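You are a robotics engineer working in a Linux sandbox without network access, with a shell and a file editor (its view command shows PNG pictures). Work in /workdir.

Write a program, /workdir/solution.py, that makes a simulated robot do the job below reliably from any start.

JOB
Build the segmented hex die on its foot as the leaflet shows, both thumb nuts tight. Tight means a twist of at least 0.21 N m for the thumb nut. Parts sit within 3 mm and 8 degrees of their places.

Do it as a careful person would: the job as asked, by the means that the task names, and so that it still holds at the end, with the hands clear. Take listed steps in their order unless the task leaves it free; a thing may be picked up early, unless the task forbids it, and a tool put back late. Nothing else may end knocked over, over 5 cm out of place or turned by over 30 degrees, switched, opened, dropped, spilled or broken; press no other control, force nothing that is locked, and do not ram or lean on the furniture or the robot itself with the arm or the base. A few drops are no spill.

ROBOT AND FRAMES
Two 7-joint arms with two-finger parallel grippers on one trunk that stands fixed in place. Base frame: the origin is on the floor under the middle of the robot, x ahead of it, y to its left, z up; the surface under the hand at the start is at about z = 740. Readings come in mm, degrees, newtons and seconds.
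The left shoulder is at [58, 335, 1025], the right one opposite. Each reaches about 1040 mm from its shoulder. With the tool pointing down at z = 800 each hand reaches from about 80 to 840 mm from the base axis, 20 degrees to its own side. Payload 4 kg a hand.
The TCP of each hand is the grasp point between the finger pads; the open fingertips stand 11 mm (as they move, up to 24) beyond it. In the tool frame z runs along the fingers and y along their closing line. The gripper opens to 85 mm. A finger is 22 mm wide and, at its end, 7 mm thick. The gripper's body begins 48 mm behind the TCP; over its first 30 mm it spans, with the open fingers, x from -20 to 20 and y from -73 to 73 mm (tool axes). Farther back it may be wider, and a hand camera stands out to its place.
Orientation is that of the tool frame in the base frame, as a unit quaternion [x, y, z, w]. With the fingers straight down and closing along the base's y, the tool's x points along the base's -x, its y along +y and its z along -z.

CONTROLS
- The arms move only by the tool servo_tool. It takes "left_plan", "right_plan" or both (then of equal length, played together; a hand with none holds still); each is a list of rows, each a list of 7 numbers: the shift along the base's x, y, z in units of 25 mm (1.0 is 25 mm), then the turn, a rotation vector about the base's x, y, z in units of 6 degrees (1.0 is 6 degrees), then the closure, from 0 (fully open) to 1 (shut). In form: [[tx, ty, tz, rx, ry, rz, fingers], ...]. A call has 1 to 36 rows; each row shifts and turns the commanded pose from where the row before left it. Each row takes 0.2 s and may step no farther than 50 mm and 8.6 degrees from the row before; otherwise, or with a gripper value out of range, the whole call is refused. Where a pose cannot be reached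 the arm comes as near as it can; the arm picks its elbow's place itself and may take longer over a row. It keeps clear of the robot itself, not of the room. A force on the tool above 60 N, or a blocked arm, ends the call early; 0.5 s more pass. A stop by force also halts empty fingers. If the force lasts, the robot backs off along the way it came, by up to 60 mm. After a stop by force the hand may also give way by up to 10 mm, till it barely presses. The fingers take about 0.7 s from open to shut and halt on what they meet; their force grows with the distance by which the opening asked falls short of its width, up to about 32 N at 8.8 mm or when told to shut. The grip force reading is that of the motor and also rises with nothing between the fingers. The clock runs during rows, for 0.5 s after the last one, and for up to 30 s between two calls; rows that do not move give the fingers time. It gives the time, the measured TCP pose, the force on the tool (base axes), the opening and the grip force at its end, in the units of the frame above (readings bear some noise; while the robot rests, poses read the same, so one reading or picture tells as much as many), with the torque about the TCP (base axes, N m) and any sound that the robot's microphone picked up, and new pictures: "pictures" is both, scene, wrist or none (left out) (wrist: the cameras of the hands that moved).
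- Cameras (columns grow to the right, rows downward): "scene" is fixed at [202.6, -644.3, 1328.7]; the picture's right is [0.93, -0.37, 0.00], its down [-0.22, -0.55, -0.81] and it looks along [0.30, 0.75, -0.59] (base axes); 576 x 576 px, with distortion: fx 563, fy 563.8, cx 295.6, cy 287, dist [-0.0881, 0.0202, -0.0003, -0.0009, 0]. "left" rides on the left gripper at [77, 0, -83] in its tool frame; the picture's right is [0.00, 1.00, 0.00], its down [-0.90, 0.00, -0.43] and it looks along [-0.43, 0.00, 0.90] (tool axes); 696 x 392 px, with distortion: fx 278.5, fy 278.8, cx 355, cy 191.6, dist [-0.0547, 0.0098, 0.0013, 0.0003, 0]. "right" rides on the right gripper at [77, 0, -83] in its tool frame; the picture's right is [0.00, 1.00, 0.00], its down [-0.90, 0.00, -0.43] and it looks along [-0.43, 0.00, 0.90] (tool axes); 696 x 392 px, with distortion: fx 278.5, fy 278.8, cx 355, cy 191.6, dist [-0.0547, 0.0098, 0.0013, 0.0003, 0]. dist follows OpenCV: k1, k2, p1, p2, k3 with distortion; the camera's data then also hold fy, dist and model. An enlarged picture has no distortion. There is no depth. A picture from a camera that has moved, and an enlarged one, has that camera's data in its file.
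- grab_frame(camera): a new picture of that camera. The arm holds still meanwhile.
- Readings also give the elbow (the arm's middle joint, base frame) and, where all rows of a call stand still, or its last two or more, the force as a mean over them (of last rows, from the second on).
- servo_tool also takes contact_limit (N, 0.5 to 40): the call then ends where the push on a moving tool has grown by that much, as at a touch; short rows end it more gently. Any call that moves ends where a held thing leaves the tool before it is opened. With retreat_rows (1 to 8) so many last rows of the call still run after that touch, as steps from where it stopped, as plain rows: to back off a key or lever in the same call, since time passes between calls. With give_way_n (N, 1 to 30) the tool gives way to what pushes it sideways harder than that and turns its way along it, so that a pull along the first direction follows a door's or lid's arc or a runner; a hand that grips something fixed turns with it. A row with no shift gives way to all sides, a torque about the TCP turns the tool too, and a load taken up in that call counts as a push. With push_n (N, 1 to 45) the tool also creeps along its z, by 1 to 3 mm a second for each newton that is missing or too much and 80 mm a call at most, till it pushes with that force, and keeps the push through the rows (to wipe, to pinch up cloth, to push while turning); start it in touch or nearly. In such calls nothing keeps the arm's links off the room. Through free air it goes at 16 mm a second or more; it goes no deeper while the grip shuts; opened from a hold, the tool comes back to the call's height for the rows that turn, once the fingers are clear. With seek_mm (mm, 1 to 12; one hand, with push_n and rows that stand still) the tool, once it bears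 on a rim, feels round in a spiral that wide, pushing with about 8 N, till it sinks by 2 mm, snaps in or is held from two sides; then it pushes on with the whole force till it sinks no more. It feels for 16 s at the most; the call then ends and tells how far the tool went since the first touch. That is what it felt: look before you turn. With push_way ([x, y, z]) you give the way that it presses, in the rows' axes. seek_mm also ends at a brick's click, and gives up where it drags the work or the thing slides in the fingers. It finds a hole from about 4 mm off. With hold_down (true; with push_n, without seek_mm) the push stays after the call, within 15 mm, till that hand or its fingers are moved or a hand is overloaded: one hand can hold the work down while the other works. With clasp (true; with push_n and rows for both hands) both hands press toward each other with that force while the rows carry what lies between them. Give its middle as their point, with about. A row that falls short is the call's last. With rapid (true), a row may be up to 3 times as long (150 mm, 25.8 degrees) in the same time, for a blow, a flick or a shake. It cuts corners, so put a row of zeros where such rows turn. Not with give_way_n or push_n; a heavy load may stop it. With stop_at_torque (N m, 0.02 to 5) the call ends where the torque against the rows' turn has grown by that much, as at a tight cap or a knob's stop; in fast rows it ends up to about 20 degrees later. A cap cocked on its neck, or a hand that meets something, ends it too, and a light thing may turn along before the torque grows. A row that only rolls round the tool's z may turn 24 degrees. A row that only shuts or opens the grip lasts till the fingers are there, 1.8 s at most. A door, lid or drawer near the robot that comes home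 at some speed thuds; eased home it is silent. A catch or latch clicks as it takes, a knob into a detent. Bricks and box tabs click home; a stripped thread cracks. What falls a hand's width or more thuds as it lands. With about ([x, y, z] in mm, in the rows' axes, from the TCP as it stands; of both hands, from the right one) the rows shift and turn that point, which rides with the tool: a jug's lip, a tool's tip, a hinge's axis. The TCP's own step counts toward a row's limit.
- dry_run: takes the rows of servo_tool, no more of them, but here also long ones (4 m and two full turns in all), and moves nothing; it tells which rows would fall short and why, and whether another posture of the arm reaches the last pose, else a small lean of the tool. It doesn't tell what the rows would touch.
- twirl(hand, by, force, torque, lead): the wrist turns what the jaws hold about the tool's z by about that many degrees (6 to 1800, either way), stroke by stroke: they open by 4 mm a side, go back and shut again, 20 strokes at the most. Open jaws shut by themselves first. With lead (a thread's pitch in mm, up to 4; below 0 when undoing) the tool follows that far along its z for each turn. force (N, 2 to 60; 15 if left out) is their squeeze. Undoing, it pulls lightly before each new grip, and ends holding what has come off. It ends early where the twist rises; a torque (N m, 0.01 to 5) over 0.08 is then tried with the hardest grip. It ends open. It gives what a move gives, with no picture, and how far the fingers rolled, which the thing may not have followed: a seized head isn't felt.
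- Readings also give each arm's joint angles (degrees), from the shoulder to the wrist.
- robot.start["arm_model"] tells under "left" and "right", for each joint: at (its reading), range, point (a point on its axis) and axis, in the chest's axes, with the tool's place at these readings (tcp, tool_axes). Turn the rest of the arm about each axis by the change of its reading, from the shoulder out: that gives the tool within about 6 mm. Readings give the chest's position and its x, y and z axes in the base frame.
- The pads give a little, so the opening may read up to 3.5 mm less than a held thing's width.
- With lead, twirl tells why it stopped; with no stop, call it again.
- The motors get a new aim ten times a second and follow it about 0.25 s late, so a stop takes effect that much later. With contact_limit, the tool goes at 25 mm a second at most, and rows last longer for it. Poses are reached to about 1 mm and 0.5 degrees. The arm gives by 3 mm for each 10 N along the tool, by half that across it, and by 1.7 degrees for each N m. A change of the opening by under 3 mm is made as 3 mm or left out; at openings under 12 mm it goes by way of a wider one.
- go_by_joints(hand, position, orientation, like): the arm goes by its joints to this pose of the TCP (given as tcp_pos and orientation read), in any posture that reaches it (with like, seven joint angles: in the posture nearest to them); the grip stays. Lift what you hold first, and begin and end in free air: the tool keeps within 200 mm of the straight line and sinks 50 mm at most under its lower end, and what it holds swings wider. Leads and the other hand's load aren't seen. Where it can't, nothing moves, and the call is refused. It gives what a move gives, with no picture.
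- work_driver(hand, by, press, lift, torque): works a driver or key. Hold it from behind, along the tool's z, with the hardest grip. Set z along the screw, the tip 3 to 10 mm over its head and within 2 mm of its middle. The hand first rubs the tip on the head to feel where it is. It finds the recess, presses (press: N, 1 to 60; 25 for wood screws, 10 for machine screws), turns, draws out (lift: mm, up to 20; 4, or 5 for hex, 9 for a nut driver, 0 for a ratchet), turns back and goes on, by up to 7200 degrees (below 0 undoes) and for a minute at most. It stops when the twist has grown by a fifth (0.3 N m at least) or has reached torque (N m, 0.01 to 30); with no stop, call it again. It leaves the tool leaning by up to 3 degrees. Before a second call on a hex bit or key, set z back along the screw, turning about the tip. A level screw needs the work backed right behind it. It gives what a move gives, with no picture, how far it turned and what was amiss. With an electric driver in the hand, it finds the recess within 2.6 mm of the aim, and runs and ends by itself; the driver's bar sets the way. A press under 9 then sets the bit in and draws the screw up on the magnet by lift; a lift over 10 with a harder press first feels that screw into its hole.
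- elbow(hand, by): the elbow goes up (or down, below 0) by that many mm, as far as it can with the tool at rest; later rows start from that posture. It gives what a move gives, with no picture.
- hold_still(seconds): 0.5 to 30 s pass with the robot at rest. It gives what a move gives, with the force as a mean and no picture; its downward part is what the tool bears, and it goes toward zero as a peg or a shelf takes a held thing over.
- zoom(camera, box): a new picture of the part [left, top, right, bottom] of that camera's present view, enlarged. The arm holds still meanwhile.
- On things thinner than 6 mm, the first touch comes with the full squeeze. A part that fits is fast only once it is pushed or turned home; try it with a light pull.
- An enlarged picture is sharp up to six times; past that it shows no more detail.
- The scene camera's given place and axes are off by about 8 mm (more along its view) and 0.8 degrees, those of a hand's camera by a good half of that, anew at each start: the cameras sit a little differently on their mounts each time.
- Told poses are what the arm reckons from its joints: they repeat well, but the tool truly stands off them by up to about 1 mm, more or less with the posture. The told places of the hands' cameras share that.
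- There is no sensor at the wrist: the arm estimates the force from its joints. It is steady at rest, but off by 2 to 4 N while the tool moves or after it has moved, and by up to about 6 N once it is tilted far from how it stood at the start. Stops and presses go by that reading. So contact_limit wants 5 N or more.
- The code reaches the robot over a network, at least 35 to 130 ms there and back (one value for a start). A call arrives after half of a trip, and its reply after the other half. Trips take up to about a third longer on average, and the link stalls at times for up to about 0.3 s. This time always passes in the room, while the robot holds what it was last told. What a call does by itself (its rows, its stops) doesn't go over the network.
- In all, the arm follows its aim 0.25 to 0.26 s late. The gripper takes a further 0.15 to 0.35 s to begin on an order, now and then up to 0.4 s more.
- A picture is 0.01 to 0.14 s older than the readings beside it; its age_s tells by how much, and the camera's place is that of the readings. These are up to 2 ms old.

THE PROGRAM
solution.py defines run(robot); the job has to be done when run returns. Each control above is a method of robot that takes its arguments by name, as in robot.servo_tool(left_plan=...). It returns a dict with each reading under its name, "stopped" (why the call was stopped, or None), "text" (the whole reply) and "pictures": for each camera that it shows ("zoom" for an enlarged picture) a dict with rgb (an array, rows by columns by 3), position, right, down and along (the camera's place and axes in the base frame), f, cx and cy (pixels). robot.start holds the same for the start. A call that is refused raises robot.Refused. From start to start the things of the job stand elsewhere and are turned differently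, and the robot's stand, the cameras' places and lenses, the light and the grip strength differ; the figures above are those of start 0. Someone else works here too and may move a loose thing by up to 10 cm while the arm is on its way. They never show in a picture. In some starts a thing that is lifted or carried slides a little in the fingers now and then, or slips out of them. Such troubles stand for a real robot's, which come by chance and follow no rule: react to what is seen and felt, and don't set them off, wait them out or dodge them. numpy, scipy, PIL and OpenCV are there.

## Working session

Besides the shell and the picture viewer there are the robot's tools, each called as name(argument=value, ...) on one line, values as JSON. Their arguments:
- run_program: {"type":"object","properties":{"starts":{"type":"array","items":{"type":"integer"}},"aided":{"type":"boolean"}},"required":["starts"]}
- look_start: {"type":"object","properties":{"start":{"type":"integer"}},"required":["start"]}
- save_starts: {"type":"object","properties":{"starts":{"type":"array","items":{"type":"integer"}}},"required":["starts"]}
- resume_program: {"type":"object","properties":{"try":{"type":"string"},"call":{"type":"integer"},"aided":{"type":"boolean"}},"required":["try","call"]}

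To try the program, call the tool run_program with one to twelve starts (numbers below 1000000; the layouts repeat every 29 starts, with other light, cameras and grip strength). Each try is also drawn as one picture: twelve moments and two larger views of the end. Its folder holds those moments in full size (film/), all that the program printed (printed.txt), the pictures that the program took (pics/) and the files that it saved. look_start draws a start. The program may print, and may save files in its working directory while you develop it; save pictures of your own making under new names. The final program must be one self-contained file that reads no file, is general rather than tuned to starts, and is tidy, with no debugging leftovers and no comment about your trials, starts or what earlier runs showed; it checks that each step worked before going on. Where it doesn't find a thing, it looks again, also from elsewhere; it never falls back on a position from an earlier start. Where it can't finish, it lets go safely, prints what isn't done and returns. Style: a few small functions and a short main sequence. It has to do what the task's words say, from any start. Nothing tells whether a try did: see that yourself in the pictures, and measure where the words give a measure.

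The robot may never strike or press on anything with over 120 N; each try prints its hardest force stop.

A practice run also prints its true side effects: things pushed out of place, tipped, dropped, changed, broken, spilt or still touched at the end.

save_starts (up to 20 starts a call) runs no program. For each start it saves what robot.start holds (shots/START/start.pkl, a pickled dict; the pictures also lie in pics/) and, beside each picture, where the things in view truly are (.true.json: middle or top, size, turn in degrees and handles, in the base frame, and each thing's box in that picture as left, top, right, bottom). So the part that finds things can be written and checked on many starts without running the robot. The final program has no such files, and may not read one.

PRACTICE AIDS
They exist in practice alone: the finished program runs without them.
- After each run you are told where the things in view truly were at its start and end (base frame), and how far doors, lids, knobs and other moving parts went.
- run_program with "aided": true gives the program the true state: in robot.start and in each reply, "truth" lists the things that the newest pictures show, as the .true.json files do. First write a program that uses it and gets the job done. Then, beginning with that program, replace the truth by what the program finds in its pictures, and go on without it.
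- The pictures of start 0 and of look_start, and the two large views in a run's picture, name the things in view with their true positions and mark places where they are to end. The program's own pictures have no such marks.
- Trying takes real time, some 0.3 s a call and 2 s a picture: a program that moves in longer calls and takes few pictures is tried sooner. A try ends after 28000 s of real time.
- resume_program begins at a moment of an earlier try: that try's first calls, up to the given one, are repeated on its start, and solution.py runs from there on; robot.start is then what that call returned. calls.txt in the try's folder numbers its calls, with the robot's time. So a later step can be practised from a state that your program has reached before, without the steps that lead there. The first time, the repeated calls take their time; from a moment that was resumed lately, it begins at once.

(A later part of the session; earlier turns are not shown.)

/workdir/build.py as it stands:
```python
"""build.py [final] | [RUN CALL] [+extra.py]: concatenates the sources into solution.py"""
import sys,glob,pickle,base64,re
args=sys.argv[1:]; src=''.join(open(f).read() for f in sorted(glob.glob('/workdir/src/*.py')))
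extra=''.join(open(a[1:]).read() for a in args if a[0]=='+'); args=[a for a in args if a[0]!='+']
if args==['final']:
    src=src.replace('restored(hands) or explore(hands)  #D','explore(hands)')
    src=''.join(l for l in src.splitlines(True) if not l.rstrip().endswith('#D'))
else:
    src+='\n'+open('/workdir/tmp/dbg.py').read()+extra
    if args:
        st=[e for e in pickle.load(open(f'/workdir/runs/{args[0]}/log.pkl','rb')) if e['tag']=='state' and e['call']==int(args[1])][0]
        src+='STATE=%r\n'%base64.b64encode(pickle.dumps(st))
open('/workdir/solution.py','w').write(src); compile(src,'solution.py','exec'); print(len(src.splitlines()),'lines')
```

run_program(starts=[65,77,87,89,91,92,93,94,95,98,99,100])

```text
start 65: the program ran to its end; ended at 1233 s after 589 calls; force stops 0; side effects: none; picture: runs/028_start65/film.png
truly, at the start (base frame, mm): carbide segment middle [597.0, -45.0, 758.0], turned -164.0 degrees; carbide segment middle [327.0, -210.0, 770.0], turned -179.0 degrees; carbide segment middle [463.0, -149.0, 770.0], turned -1.0 degrees; carbide segment middle [595.0, -173.0, 758.0], turned 13.0 degrees; carbide segment middle [316.0, 53.0, 758.0], turned 160.0 degrees; carbide segment middle [353.0, 22.0, 770.0], turned -72.0 degrees; stress ring middle [329.0, 123.0, 765.0], turned 178.0 degrees; hexagon setting bar middle [349.0, -72.0, 782.0], turned -132.0 degrees; face washer middle [468.0, 118.0, 756.0], turned -16.0 degrees; clamp plate middle [543.0, 160.0, 764.0], turned -90.0 degrees; thumb nut middle [467.0, 226.0, 760.0], turned 72.0 degrees; thumb nut middle [399.0, 275.0, 754.0], turned 0.0 degrees; die foot middle [455.0, -40.0, 794.0], turned -90.0 degrees; hex die board middle [455.0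, -40.0, 750.0], turned -90.0 degrees; hex die leaflet middle [750.0, -72.0, 873.0], turned -94.0 degrees
truly, at the end (base frame, mm): carbide segment middle [470.0, -48.0, 786.0], turned -30.0 degrees; carbide segment middle [456.0, -57.0, 786.0], turned -90.0 degrees; carbide segment middle [455.0, -22.0, 786.0], turned 91.0 degrees; carbide segment middle [470.0, -31.0, 786.0], turned 29.0 degrees; stress ring middle [456.0, -40.0, 789.0], turned 177.0 degrees; hexagon setting bar middle [456.0, -39.0, 806.0], turned -151.0 degrees; face washer middle [455.0, -40.0, 808.0], turned -28.0 degrees; clamp plate middle [456.0, -40.0, 818.0], turned -91.0 degrees; thumb nut middle [456.0, 10.0, 830.0], turned 23.0 degrees; thumb nut middle [455.0, -90.0, 830.0], turned 25.0 degrees; cloth middle [576.0, -720.0, 761.0], its own corners [[486.0, -805.0, 750.0], [486.0, -699.0, 747.0], [654.0, -714.0, 741.0], [588.0, -823.0, 746.0]], 23% lying open
Trying again: the thumb nut is no longer where it was.
The die is built and both thumb nuts are tight.
end real 1793 cpu 69 calls 589 mem 311

start 77: the program ran to its end; ended at 1195 s after 563 calls; force stops 0; side effects: none; picture: runs/028_start77/film.png
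truly, at the start (base frame, mm): carbide segment middle [520.0, 202.0, 770.0], turned 159.0 degrees; carbide segment middle [577.0, -180.0, 770.0], turned 125.0 degrees; carbide segment middle [363.0, -229.0, 758.0], turned 45.0 degrees; carbide segment middle [342.0, -284.0, 747.0], turned -90.0 degrees; carbide segment middle [536.0, -155.0, 770.0], turned 73.0 degrees; carbide segment middle [440.0, -61.0, 770.0], turned 7.0 degrees; stress ring middle [609.0, -91.0, 765.0], turned -75.0 degrees; hexagon setting bar middle [536.0, -218.0, 782.0], turned -83.0 degrees; face washer middle [413.0, 54.0, 756.0], turned 37.0 degrees; clamp plate middle [593.0, 210.0, 764.0], turned -90.0 degrees; thumb nut middle [381.0, -64.0, 760.0], turned -174.0 degrees; thumb nut middle [620.0, 91.0, 760.0], turned 136.0 degrees; die foot middle [505.0, 10.0, 794.0], turned -90.0 degrees; hex die board middle [505.0, 10.0, 750.0], turned -90.0 degrees; hex die leaflet middle [793.0, 111.0, 873.0], turned -83.0 degrees
truly, at the end (base frame, mm): carbide segment middle [520.0, 1.0, 786.0], turned -30.0 degrees; carbide segment middle [505.0, -7.0, 786.0], turned -91.0 degrees; carbide segment middle [505.0, 27.0, 786.0], turned 89.0 degrees; carbide segment middle [490.0, 2.0, 786.0], turned -151.0 degrees; carbide segment middle [520.0, 19.0, 786.0], turned 29.0 degrees; carbide segment middle [490.0, 20.0, 786.0], turned 149.0 degrees; stress ring middle [505.0, 11.0, 789.0], turned -60.0 degrees; hexagon setting bar middle [506.0, 10.0, 806.0], turned -91.0 degrees; face washer middle [505.0, 10.0, 808.0], turned 24.0 degrees; clamp plate middle [506.0, 10.0, 818.0], turned -91.0 degrees; thumb nut middle [504.0, -40.0, 830.0], turned 146.0 degrees; thumb nut middle [506.0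, 60.0, 830.0], turned 89.0 degrees; cloth middle [626.0, -670.0, 761.0], its own corners [[536.0, -755.0, 750.0], [536.0, -649.0, 747.0], [704.0, -665.0, 741.0], [638.0, -773.0, 746.0]], 23% lying open
The die is built and both thumb nuts are tight.
end real 1818 cpu 69 calls 563 mem 311

start 87: the program ran to its end; ended at 1202 s after 589 calls; force stops 0; side effects: none; picture: runs/028_start87/film.png
truly, at the start (base frame, mm): carbide segment middle [522.0, -196.0, 770.0], turned 18.0 degrees; carbide segment middle [586.0, -105.0, 770.0], turned -34.0 degrees; carbide segment middle [574.0, -26.0, 770.0], turned -117.0 degrees; carbide segment middle [439.0, 34.0, 770.0], turned -95.0 degrees; carbide segment middle [398.0, -241.0, 758.0], turned -60.0 degrees; carbide segment middle [573.0, -258.0, 747.0], turned 2.0 degrees; stress ring middle [506.0, 359.0, 763.0], turned 152.0 degrees; hexagon setting bar middle [573.0, 158.0, 782.0], turned -147.0 degrees; face washer middle [407.0, 349.0, 756.0], turned 4.0 degrees; clamp plate middle [593.0, 260.0, 764.0], turned -90.0 degrees; thumb nut middle [431.0, -51.0, 760.0], turned 53.0 degrees; thumb nut middle [624.0, 30.0, 760.0], turned 46.0 degrees; die foot middle [505.0, 60.0, 794.0], turned -90.0 degrees; hex die board middle [505.0, 60.0, 750.0], turned -90.0 degrees; hex die leaflet middle [793.0, 10.0, 873.0], turned -86.0 degrees
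truly, at the end (base frame, mm): carbide segment middle [520.0, 52.0, 786.0], turned -29.0 degrees; carbide segment middle [505.0, 43.0, 786.0], turned -90.0 degrees; carbide segment middle [490.0, 69.0, 786.0], turned 150.0 degrees; carbide segment middle [520.0, 69.0, 786.0], turned 29.0 degrees; stress ring middle [505.0, 60.0, 789.0], turned 119.0 degrees; hexagon setting bar middle [506.0, 61.0, 806.0], turned -150.0 degrees; face washer middle [506.0, 61.0, 808.0], turned -12.0 degrees; clamp plate middle [505.0, 61.0, 818.0], turned -90.0 degrees; thumb nut middle [505.0, 110.0, 830.0], turned 47.0 degrees; thumb nut middle [505.0, 10.0, 830.0], turned 7.0 degrees; cloth middle [626.0, -620.0, 761.0], its own corners [[536.0, -705.0, 750.0], [536.0, -599.0, 747.0], [704.0, -614.0, 741.0], [638.0, -723.0, 746.0]], 23% lying open
The die is built and both thumb nuts are tight.
end real 1883 cpu 71 calls 589 mem 311

start 89: the program ran to its end; ended at 1144 s after 551 calls; force stops 0; side effects: none; picture: runs/028_start89/film.png
truly, at the start (base frame, mm): carbide segment middle [599.0, -119.0, 770.0], turned 62.0 degrees; carbide segment middle [436.0, -48.0, 770.0], turned 92.0 degrees; carbide segment middle [478.0, -156.0, 770.0], turned 84.0 degrees; carbide segment middle [396.0, -184.0, 770.0], turned -146.0 degrees; carbide segment middle [619.0, -190.0, 770.0], turned -126.0 degrees; carbide segment middle [626.0, 60.0, 770.0], turned 167.0 degrees; stress ring middle [388.0, 122.0, 765.0], turned -46.0 degrees; hexagon setting bar middle [436.0, 20.0, 782.0], turned -106.0 degrees; face washer middle [390.0, 279.0, 756.0], turned 142.0 degrees; clamp plate middle [593.0, 210.0, 764.0], turned -90.0 degrees; thumb nut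 middle [489.0, 173.0, 760.0], turned 50.0 degrees; thumb nut middle [364.0, 194.0, 752.0], turned -21.0 degrees; die foot middle [505.0, 10.0, 794.0], turned -90.0 degrees; hex die board middle [505.0, 10.0, 750.0], turned -90.0 degrees; hex die leaflet middle [766.0, 22.0, 873.0], turned -92.0 degrees
truly, at the end (base frame, mm): carbide segment middle [506.0, 28.0, 786.0], turned 89.0 degrees; carbide segment middle [490.0, 20.0, 786.0], turned 149.0 degrees; carbide segment middle [520.0, 2.0, 786.0], turned -31.0 degrees; carbide segment middle [490.0, 2.0, 786.0], turned -151.0 degrees; carbide segment middle [505.0, -7.0, 786.0], turned -91.0 degrees; carbide segment middle [520.0, 19.0, 786.0], turned 30.0 degrees; stress ring middle [505.0, 10.0, 789.0], turned -46.0 degrees; hexagon setting bar middle [505.0, 10.0, 806.0], turned -91.0 degrees; face washer middle [505.0, 11.0, 808.0], turned 128.0 degrees; clamp plate middle [505.0, 10.0, 818.0], turned -91.0 degrees; thumb nut middle [506.0, 60.0, 830.0], turned 8.0 degrees; thumb nut middle [505.0, -40.0, 830.0], turned 20.0 degrees; cloth middle [626.0, -670.0, 761.0], its own corners [[536.0, -755.0, 750.0], [536.0, -649.0, 747.0], [704.0, -664.0, 741.0], [638.0, -773.0, 746.0]], 23% lying open
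The die is built and both thumb nuts are tight.
end real 1712 cpu 69 calls 551 mem 312

start 91: the program ran to its end; ended at 1326 s after 624 calls; force stops 0; side effects: none; picture: runs/028_start91/film.png
truly, at the start (base frame, mm): carbide segment middle [565.0, 109.0, 770.0], turned 80.0 degrees; carbide segment middle [475.0, -50.0, 770.0], turned -98.0 degrees; carbide segment middle [539.0, -127.0, 770.0], turned 69.0 degrees; carbide segment middle [484.0, -262.0, 748.0], turned -160.0 degrees; carbide segment middle [460.0, -86.0, 770.0], turned 101.0 degrees; carbide segment middle [541.0, 22.0, 770.0], turned -94.0 degrees; stress ring middle [338.0, 111.0, 765.0], turned 115.0 degrees; hexagon setting bar middle [551.0, -43.0, 782.0], turned 98.0 degrees; face washer middle [427.0, 331.0, 756.0], turned 132.0 degrees; clamp plate middle [543.0, 260.0, 764.0], turned -90.0 degrees; thumb nut middle [329.0, 1.0, 760.0], turned -150.0 degrees; thumb nut middle [309.0, 269.0, 754.0], turned 88.0 degrees; die foot middle [455.0, 60.0, 794.0], turned -90.0 degrees; hex die leaflet middle [757.0, 9.0, 873.0], turned -97.0 degrees; hex die board middle [455.0, 60.0, 750.0], turned -90.0 degrees
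truly, at the end (base frame, mm): carbide segment middle [455.0, 78.0, 786.0], turned 90.0 degrees; carbide segment middle [470.0, 69.0, 786.0], turned 29.0 degrees; carbide segment middle [454.0, 43.0, 786.0], turned -91.0 degrees; carbide segment middle [440.0, 52.0, 786.0], turned -151.0 degrees; carbide segment middle [440.0, 69.0, 786.0], turned 149.0 degrees; carbide segment middle [470.0, 51.0, 786.0], turned -31.0 degrees; stress ring middle [455.0, 60.0, 789.0], turned 130.0 degrees; hexagon setting bar middle [455.0, 61.0, 806.0], turned 89.0 degrees; face washer middle [455.0, 60.0, 808.0], turned 102.0 degrees; clamp plate middle [455.0, 60.0, 818.0], turned -91.0 degrees; thumb nut middle [455.0, 110.0, 830.0], turned -148.0 degrees; thumb nut middle [454.0, 10.0, 830.0], turned 24.0 degrees; cloth middle [576.0, -620.0, 761.0], its own corners [[486.0, -705.0, 750.0], [486.0, -599.0, 747.0], [654.0, -614.0, 741.0], [588.0, -723.0, 746.0]], 23% lying open
The die is built and both thumb nuts are tight.
end real 1963 cpu 74 calls 624 mem 314

start 92: the program ran to its end; ended at 1357 s after 648 calls; force stops 0; side effects: none; picture: runs/028_start92/film.png
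truly, at the start (base frame, mm): carbide segment middle [466.0, -75.0, 770.0], turned 142.0 degrees; carbide segment middle [584.0, -365.0, 770.0], turned -23.0 degrees; carbide segment middle [646.0, -293.0, 770.0], turned 152.0 degrees; carbide segment middle [464.0, -221.0, 770.0], turned -49.0 degrees; carbide segment middle [616.0, -406.0, 747.0], turned -5.0 degrees; carbide segment middle [563.0, -211.0, 770.0], turned 72.0 degrees; stress ring middle [411.0, 110.0, 761.0], turned -130.0 degrees; hexagon setting bar middle [389.0, -257.0, 750.0], turned -93.0 degrees; face washer middle [496.0, 186.0, 756.0], turned -3.0 degrees; clamp plate middle [643.0, 110.0, 764.0], turned -90.0 degrees; thumb nut middle [694.0, -256.0, 752.0], turned 94.0 degrees; thumb nut middle [661.0, -46.0, 760.0], turned -57.0 degrees; die foot middle [555.0, -90.0, 794.0], turned -90.0 degrees; hex die board middle [555.0, -90.0, 750.0], turned -90.0 degrees
truly, at the end (base frame, mm): carbide segment middle [570.0, -81.0, 786.0], turned 29.0 degrees; carbide segment middle [555.0, -72.0, 786.0], turned 89.0 degrees; carbide segment middle [555.0, -107.0, 786.0], turned -90.0 degrees; carbide segment middle [570.0, -98.0, 786.0], turned -31.0 degrees; carbide segment middle [539.0, -98.0, 786.0], turned -152.0 degrees; carbide segment middle [540.0, -80.0, 786.0], turned 147.0 degrees; stress ring middle [555.0, -90.0, 789.0], turned -71.0 degrees; hexagon setting bar middle [555.0, -90.0, 806.0], turned 29.0 degrees; face washer middle [555.0, -90.0, 808.0], turned -18.0 degrees; clamp plate middle [555.0, -89.0, 818.0], turned -91.0 degrees; thumb nut middle [554.0, -140.0, 830.0], turned -176.0 degrees; thumb nut middle [555.0, -40.0, 830.0], turned -93.0 degrees
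The die is built and both thumb nuts are tight.
end real 2065 cpu 74 calls 648 mem 312

start 93: the program ran to its end; ended at 1447 s after 689 calls; force stops 0; side effects: none; picture: runs/028_start93/film.png
truly, at the start (base frame, mm): carbide segment middle [424.0, -213.0, 770.0], turned 95.0 degrees; carbide segment middle [562.0, -172.0, 770.0], turned -162.0 degrees; carbide segment middle [343.0, 49.0, 770.0], turned 82.0 degrees; carbide segment middle [352.0, 143.0, 770.0], turned 92.0 degrees; carbide segment middle [549.0, 46.0, 770.0], turned -113.0 degrees; carbide segment middle [457.0, -59.0, 770.0], turned -97.0 degrees; stress ring middle [380.0, 195.0, 765.0], turned -90.0 degrees; hexagon setting bar middle [353.0, -164.0, 782.0], turned -110.0 degrees; face washer middle [351.0, 357.0, 754.0], turned -124.0 degrees; clamp plate middle [543.0, 260.0, 764.0], turned -90.0 degrees; thumb nut middle [381.0, -3.0, 760.0], turned -15.0 degrees; thumb nut middle [415.0, 360.0, 750.0], turned 10.0 degrees; die foot middle [455.0, 60.0, 794.0], turned -90.0 degrees; hex die board middle [455.0, 60.0, 750.0], turned -90.0 degrees; hex die leaflet middle [742.0, 161.0, 873.0], turned -88.0 degrees
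truly, at the end (base frame, mm): carbide segment middle [455.0, 78.0, 786.0], turned 89.0 degrees; carbide segment middle [440.0, 52.0, 786.0], turned -152.0 degrees; carbide segment middle [440.0, 70.0, 786.0], turned 149.0 degrees; carbide segment middle [470.0, 51.0, 786.0], turned -32.0 degrees; carbide segment middle [470.0, 69.0, 786.0], turned 30.0 degrees; carbide segment middle [455.0, 43.0, 786.0], turned -91.0 degrees; stress ring middle [455.0, 61.0, 789.0], turned -110.0 degrees; hexagon setting bar middle [455.0, 60.0, 806.0], turned -91.0 degrees; face washer middle [455.0, 60.0, 808.0], turned -149.0 degrees; clamp plate middle [456.0, 60.0, 818.0], turned -91.0 degrees; thumb nut middle [456.0, 110.0, 830.0], turned -16.0 degrees; thumb nut middle [455.0, 10.0, 830.0], turned -100.0 degrees; cloth middle [576.0, -620.0, 761.0], its own corners [[486.0, -705.0, 750.0], [486.0, -599.0, 747.0], [654.0, -614.0, 741.0], [588.0, -723.0, 746.0]], 23% lying open
Trying again: the segment has left the fingers.
Trying again: the segment has left the fingers.
Trying again: the segment had to be pushed.
Trying again: the stress ring is no longer where it was.
The die is built and both thumb nuts are tight.
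end real 2109 cpu 100 calls 689 mem 313

start 94: the program ran to its end; ended at 1367 s after 651 calls; force stops 0; side effects: none; picture: runs/028_start94/film.png
truly, at the start (base frame, mm): carbide segment middle [597.0, -45.0, 758.0], turned -164.0 degrees; carbide segment middle [327.0, -210.0, 770.0], turned -179.0 degrees; carbide segment middle [463.0, -149.0, 770.0], turned -1.0 degrees; carbide segment middle [595.0, -173.0, 758.0], turned 13.0 degrees; carbide segment middle [316.0, 53.0, 758.0], turned 160.0 degrees; carbide segment middle [353.0, 22.0, 770.0], turned -72.0 degrees; stress ring middle [329.0, 123.0, 765.0], turned 178.0 degrees; hexagon setting bar middle [349.0, -72.0, 782.0], turned -132.0 degrees; face washer middle [468.0, 118.0, 756.0], turned -16.0 degrees; clamp plate middle [543.0, 160.0, 764.0], turned -90.0 degrees; thumb nut middle [467.0, 226.0, 760.0], turned 72.0 degrees; thumb nut middle [399.0, 275.0, 754.0], turned 0.0 degrees; die foot middle [455.0, -40.0, 794.0], turned -90.0 degrees; hex die board middle [455.0, -40.0, 750.0], turned -90.0 degrees; hex die leaflet middle [750.0, -72.0, 873.0], turned -94.0 degrees
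truly, at the end (base frame, mm): carbide segment middle [440.0, -31.0, 786.0], turned 150.0 degrees; carbide segment middle [470.0, -31.0, 786.0], turned 30.0 degrees; carbide segment middle [455.0, -57.0, 786.0], turned -90.0 degrees; carbide segment middle [440.0, -48.0, 786.0], turned -149.0 degrees; carbide segment middle [470.0, -48.0, 786.0], turned -31.0 degrees; stress ring middle [455.0, -40.0, 789.0], turned -170.0 degrees; hexagon setting bar middle [455.0, -40.0, 806.0], turned -151.0 degrees; face washer middle [455.0, -40.0, 808.0], turned -29.0 degrees; clamp plate middle [455.0, -40.0, 818.0], turned -90.0 degrees; thumb nut middle [455.0, 10.0, 830.0], turned 38.0 degrees; thumb nut middle [455.0, -90.0, 830.0], turned 35.0 degrees; cloth middle [576.0, -720.0, 761.0], its own corners [[486.0, -805.0, 750.0], [486.0, -699.0, 747.0], [654.0, -715.0, 741.0], [588.0, -823.0, 746.0]], 23% lying open
Trying again: the washer has left the fingers.
Trying again: the thumb nut is no longer where it was.
The die is built and both thumb nuts are tight.
end real 2113 cpu 76 calls 651 mem 315

start 95: the program ran to its end; ended at 1478 s after 719 calls; force stops 0; side effects: none; picture: runs/028_start95/film.png
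truly, at the start (base frame, mm): carbide segment middle [536.0, -39.0, 770.0], turned 159.0 degrees; carbide segment middle [533.0, -131.0, 770.0], turned 14.0 degrees; carbide segment middle [616.0, -148.0, 748.0], turned -115.0 degrees; carbide segment middle [609.0, -244.0, 747.0], turned 89.0 degrees; carbide segment middle [330.0, -131.0, 770.0], turned -8.0 degrees; carbide segment middle [502.0, -183.0, 770.0], turned -21.0 degrees; stress ring middle [339.0, 17.0, 765.0], turned 83.0 degrees; hexagon setting bar middle [544.0, -191.0, 782.0], turned 163.0 degrees; face washer middle [419.0, 74.0, 756.0], turned -28.0 degrees; clamp plate middle [543.0, 110.0, 764.0], turned -90.0 degrees; thumb nut middle [356.0, 216.0, 754.0], turned -1.0 degrees; thumb nut middle [291.0, 79.0, 748.0], turned -82.0 degrees; die foot middle [455.0, -90.0, 794.0], turned -90.0 degrees; hex die board middle [455.0, -90.0, 750.0], turned -90.0 degrees; hex die leaflet middle [733.0, -171.0, 873.0], turned -91.0 degrees
truly, at the end (base frame, mm): carbide segment middle [471.0, -82.0, 786.0], turned 29.0 degrees; carbide segment middle [470.0, -99.0, 786.0], turned -31.0 degrees; carbide segment middle [440.0, -98.0, 786.0], turned -151.0 degrees; carbide segment middle [455.0, -73.0, 786.0], turned 89.0 degrees; carbide segment middle [440.0, -81.0, 786.0], turned 149.0 degrees; carbide segment middle [455.0, -107.0, 786.0], turned -90.0 degrees; stress ring middle [455.0, -89.0, 789.0], turned 53.0 degrees; hexagon setting bar middle [456.0, -90.0, 806.0], turned -151.0 degrees; face washer middle [456.0, -89.0, 808.0], turned -22.0 degrees; clamp plate middle [455.0, -90.0, 818.0], turned -90.0 degrees; thumb nut middle [455.0, -140.0, 830.0], turned 140.0 degrees; thumb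 nut middle [456.0, -40.0, 830.0], turned 145.0 degrees; cloth middle [576.0, -770.0, 761.0], its own corners [[486.0, -855.0, 750.0], [486.0, -749.0, 747.0], [654.0, -764.0, 741.0], [588.0, -873.0, 746.0]], 23% lying open
Trying again: the segment has left the fingers.
Trying again: the washer is no longer where it was.
The die is built and both thumb nuts are tight.
end real 2221 cpu 90 calls 719 mem 315

start 98: the program ran to its end; ended at 1263 s after 596 calls; force stops 0; side effects: none; picture: runs/028_start98/film.png
truly, at the start (base frame, mm): carbide segment middle [596.0, -63.0, 770.0], turned 128.0 degrees; carbide segment middle [571.0, -217.0, 770.0], turned -15.0 degrees; carbide segment middle [611.0, -130.0, 770.0], turned -96.0 degrees; carbide segment middle [652.0, 165.0, 770.0], turned 98.0 degrees; carbide segment middle [684.0, 67.0, 770.0], turned -17.0 degrees; carbide segment middle [434.0, 2.0, 770.0], turned -158.0 degrees; stress ring middle [435.0, 128.0, 765.0], turned 171.0 degrees; hexagon setting bar middle [669.0, -82.0, 782.0], turned 97.0 degrees; face washer middle [554.0, 199.0, 756.0], turned -38.0 degrees; clamp plate middle [643.0, 260.0, 764.0], turned -90.0 degrees; thumb nut middle [534.0, -56.0, 760.0], turned 178.0 degrees; thumb nut middle [629.0, 121.0, 760.0], turned 77.0 degrees; die foot middle [555.0, 60.0, 794.0], turned -90.0 degrees; hex die board middle [555.0, 60.0, 750.0], turned -90.0 degrees; hex die leaflet middle [838.0, 186.0, 873.0], turned -97.0 degrees
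truly, at the end (base frame, mm): carbide segment middle [570.0, 69.0, 786.0], turned 30.0 degrees; carbide segment middle [539.0, 52.0, 786.0], turned -150.0 degrees; carbide segment middle [540.0, 69.0, 786.0], turned 150.0 degrees; carbide segment middle [570.0, 51.0, 786.0], turned -29.0 degrees; carbide segment middle [555.0, 77.0, 786.0], turned 90.0 degrees; stress ring middle [555.0, 60.0, 789.0], turned 172.0 degrees; hexagon setting bar middle [555.0, 59.0, 806.0], turned 90.0 degrees; face washer middle [555.0, 60.0, 808.0], turned -55.0 degrees; clamp plate middle [555.0, 59.0, 818.0], turned -90.0 degrees; thumb nut middle [555.0, 110.0, 830.0], turned 163.0 degrees; thumb nut middle [555.0, 10.0, 830.0], turned 34.0 degrees; cloth middle [676.0, -620.0, 761.0], its own corners [[586.0, -705.0, 750.0], [586.0, -599.0, 747.0], [754.0, -615.0, 741.0], [688.0, -723.0, 746.0]], 23% lying open
The die is built and both thumb nuts are tight.
end real 1864 cpu 70 calls 596 mem 315

start 99: the program ran to its end; ended at 1428 s after 699 calls; force stops 0; side effects: none; picture: runs/028_start99/film.png
truly, at the start (base frame, mm): carbide segment middle [596.0, -91.0, 758.0], turned -145.0 degrees; carbide segment middle [541.0, 20.0, 770.0], turned 113.0 degrees; carbide segment middle [301.0, -197.0, 747.0], turned 91.0 degrees; carbide segment middle [295.0, -6.0, 748.0], turned -82.0 degrees; carbide segment middle [515.0, -297.0, 770.0], turned -147.0 degrees; carbide segment middle [394.0, -291.0, 770.0], turned 124.0 degrees; stress ring middle [404.0, 141.0, 765.0], turned 33.0 degrees; hexagon setting bar middle [483.0, -368.0, 750.0], turned 83.0 degrees; face washer middle [374.0, -108.0, 756.0], turned -94.0 degrees; clamp plate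 middle [543.0, 160.0, 764.0], turned -90.0 degrees; thumb nut middle [311.0, 199.0, 751.0], turned -64.0 degrees; thumb nut middle [535.0, -36.0, 760.0], turned 46.0 degrees; die foot middle [455.0, -40.0, 794.0], turned -90.0 degrees; hex die board middle [455.0, -40.0, 750.0], turned -90.0 degrees; hex die leaflet middle [742.0, 54.0, 873.0], turned -85.0 degrees
truly, at the end (base frame, mm): carbide segment middle [440.0, -31.0, 786.0], turned 149.0 degrees; carbide segment middle [471.0, -32.0, 786.0], turned 29.0 degrees; carbide segment middle [440.0, -48.0, 786.0], turned -151.0 degrees; carbide segment middle [456.0, -23.0, 786.0], turned 89.0 degrees; carbide segment middle [456.0, -57.0, 786.0], turned -90.0 degrees; carbide segment middle [471.0, -49.0, 786.0], turned -31.0 degrees; stress ring middle [455.0, -40.0, 789.0], turned 31.0 degrees; hexagon setting bar middle [456.0, -40.0, 806.0], turned -31.0 degrees; face washer middle [455.0, -41.0, 808.0], turned -122.0 degrees; clamp plate middle [456.0, -41.0, 818.0], turned -91.0 degrees; thumb nut middle [455.0, -90.0, 830.0], turned -8.0 degrees; thumb nut middle [456.0, 10.0, 830.0], turned 6.0 degrees; cloth middle [576.0, -720.0, 761.0], its own corners [[486.0, -805.0, 750.0], [486.0, -699.0, 747.0], [654.0, -715.0, 741.0], [588.0, -823.0, 746.0]], 23% lying open
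Trying again: the hex bar has left the fingers.
Trying again: the thumb nut has left the fingers.
The die is built and both thumb nuts are tight.
end real 2101 cpu 89 calls 699 mem 311

start 100: the program ran to its end; ended at 1105 s after 537 calls; force stops 0; side effects: none; picture: runs/028_start100/film.png
truly, at the start (base frame, mm): carbide segment middle [574.0, -81.0, 770.0], turned 174.0 degrees; carbide segment middle [556.0, -257.0, 770.0], turned 32.0 degrees; carbide segment middle [402.0, -189.0, 770.0], turned -179.0 degrees; carbide segment middle [358.0, -341.0, 758.0], turned -30.0 degrees; carbide segment middle [490.0, -270.0, 770.0], turned -59.0 degrees; carbide segment middle [538.0, -105.0, 770.0], turned -156.0 degrees; stress ring middle [380.0, 95.0, 765.0], turned -90.0 degrees; hexagon setting bar middle [409.0, -279.0, 782.0], turned -60.0 degrees; face washer middle [452.0, 133.0, 756.0], turned 96.0 degrees; clamp plate middle [543.0, 160.0, 764.0], turned -90.0 degrees; thumb nut middle [565.0, -209.0, 760.0], turned -38.0 degrees; thumb nut middle [333.0, -20.0, 760.0], turned -138.0 degrees; die foot middle [455.0, -40.0, 794.0], turned -90.0 degrees; hex die board middle [455.0, -40.0, 750.0], turned -90.0 degrees; hex die leaflet middle [749.0, 59.0, 873.0], turned -87.0 degrees
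truly, at the end (base frame, mm): carbide segment middle [441.0, -31.0, 786.0], turned 150.0 degrees; carbide segment middle [455.0, -57.0, 786.0], turned -90.0 degrees; carbide segment middle [471.0, -48.0, 786.0], turned -28.0 degrees; carbide segment middle [441.0, -49.0, 786.0], turned -151.0 degrees; carbide segment middle [455.0, -23.0, 786.0], turned 90.0 degrees; carbide segment middle [470.0, -31.0, 786.0], turned 30.0 degrees; stress ring middle [456.0, -40.0, 789.0], turned -89.0 degrees; hexagon setting bar middle [455.0, -40.0, 806.0], turned -31.0 degrees; face washer middle [456.0, -39.0, 808.0], turned 81.0 degrees; clamp plate middle [456.0, -39.0, 818.0], turned -91.0 degrees; thumb nut middle [455.0, -90.0, 830.0], turned -53.0 degrees; thumb nut middle [456.0, 10.0, 830.0], turned -157.0 degrees; cloth middle [576.0, -720.0, 761.0], its own corners [[486.0, -805.0, 750.0], [486.0, -699.0, 747.0], [654.0, -714.0, 741.0], [588.0, -823.0, 746.0]], 23% lying open
The die is built and both thumb nuts are tight.
end real 1619 cpu 66 calls 537 mem 312
```

```bash
cd /workdir; cp -r src tmp/src_ctx8b
for d in runs/028_start*; do echo "$(basename $d) grip $(grep -m1 gripped $d/notes.txt | awk '{print $NF}') $(grep 'stroke' $d/notes.txt | awk '{n++} /torque/{s=$0; sub(/.*\] [-0-9.]+ /,"",s); split(s,a," "); printf "[%d strokes, tq %s] ",n,a[1]; n=0}') minfoot $(grep 'foot seen' $d/notes.txt | awk '{print $NF}' | tr -d ')' | sort -n | head -1)"; done; grep stroke runs/028_start100/notes.txt | head -18 | cut -c1-150; grep -h "torque against\|torque" runs/028_start100/trace.txt | tail -2 | cut -c1-400
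```

```text
028_start100 grip 44.30 [13 strokes, tq -0.57] [13 strokes, tq -0.26]  minfoot 0.38
028_start65 grip 30.70 [15 strokes, tq -0.15] [15 strokes, tq -0.16]  minfoot 0.37
028_start77 grip 38.90 [13 strokes, tq -0.33] [14 strokes, tq -0.09]  minfoot 0.41
028_start87 grip 26.50 [16 strokes, tq -0.01] [17 strokes, tq -0.08]  minfoot 0.35
028_start89 grip 42.20 [13 strokes, tq -0.32] [13 strokes, tq -0.38]  minfoot 0.35
028_start91 grip 33.10 [15 strokes, tq -0.20] [15 strokes, tq 0.02]  minfoot 0.48
028_start92 grip 21.20 [19 strokes, tq -0.28] [18 strokes, tq -0.08]  minfoot 0.36
028_start93 grip 23.90 [17 strokes, tq -0.37] [17 strokes, tq -0.27]  minfoot 0.35
028_start94 grip 25.30 [18 strokes, tq -0.08] [17 strokes, tq -0.13]  minfoot 0.32
028_start95 grip 33.20 [15 strokes, tq -0.07] [15 strokes, tq -0.04]  minfoot 0.36
028_start98 grip 37.80 [14 strokes, tq -0.28] [15 strokes, tq -0.41]  minfoot 0.40
028_start99 grip 25.70 [17 strokes, tq -0.23] [16 strokes, tq -0.20]  minfoot 0.34
[353] stroke [ 0.22  0.52 -0.09] 65.50 -0.31 
[358] stroke [ 0.32  0.52 -0.29] 58.40 -0.23 
[363] stroke [ 0.32  0.72 -0.79] 61.40 -0.07 
[368] stroke [ 0.12  0.32 -1.09] 59.90 -0.23 
[373] stroke [ 0.52  0.82 -0.79] 59.40 -0.10 
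[378] stroke [ 0.42  0.72 -0.79] 61.10 -0.10 
[383] stroke [ 0.72  0.82 -1.59] 58.90 -0.18 
[388] stroke [ 0.72  0.62 -1.39] 60.20 0.14 
[403] stroke [ 1.66  0.88 -1.52] 65.80 0.21 
[408] stroke [ 0.96  0.58 -1.42] 60.40 0.02 
[413] stroke [ 0.96  0.58 -1.32] 58.40 0.20 
[418] stroke [ 0.96  0.68 -1.32] 60.20 -0.04 
[423] stroke [-0.44  0.38 -0.42] -127.10 -0.57 stopped in row 1 (left hand): the torque grew by the amount 
[456] stroke [ 0.47  0.18 -0.62] -82.80 -0.05 
[461] stroke [-0.03  0.28 -0.72] -55.90 0.06 
[466] stroke [ 0.17  0.28 -1.12] -55.40 0.13 
[471] stroke [ 0.47 -0.42 -1.32] -54.40 -0.03 
[476] stroke [ 0.17  0.28 -1.02] -52.00 0.17 
423 servo_tool l rows12 d[0. 0. 0.] c1.00 {'stop_at_torque': 0.21} -> [455.2, 10.7, 851.0] F[-2.5, 1.0, -0.4] gap27.6 j[  78   66   85   91  -65   85 -127] stopped in row 1 (left hand): the torque grew by the amount asked; the commanded pose is now the measured one
527 servo_tool r rows12 d[0. 0. 0.] c1.00 {'stop_at_torque': 0.21} -> [454.1, -89.7, 850.3] F[-1.1, 0.5, 1.5] gap27.6 j[ -8  61 -78  98  62  76 109] stopped in row 2 (right hand): the torque grew by the amount asked; the commanded pose is now the measured one
```

```bash
cd /workdir && python build.py final && python tmp/lint.py | grep -v "unused local"; wc -l solution.py
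```

```text
1787 lines
unused globals ['run']
unused attrs set()
long lines []
1787 solution.py
```

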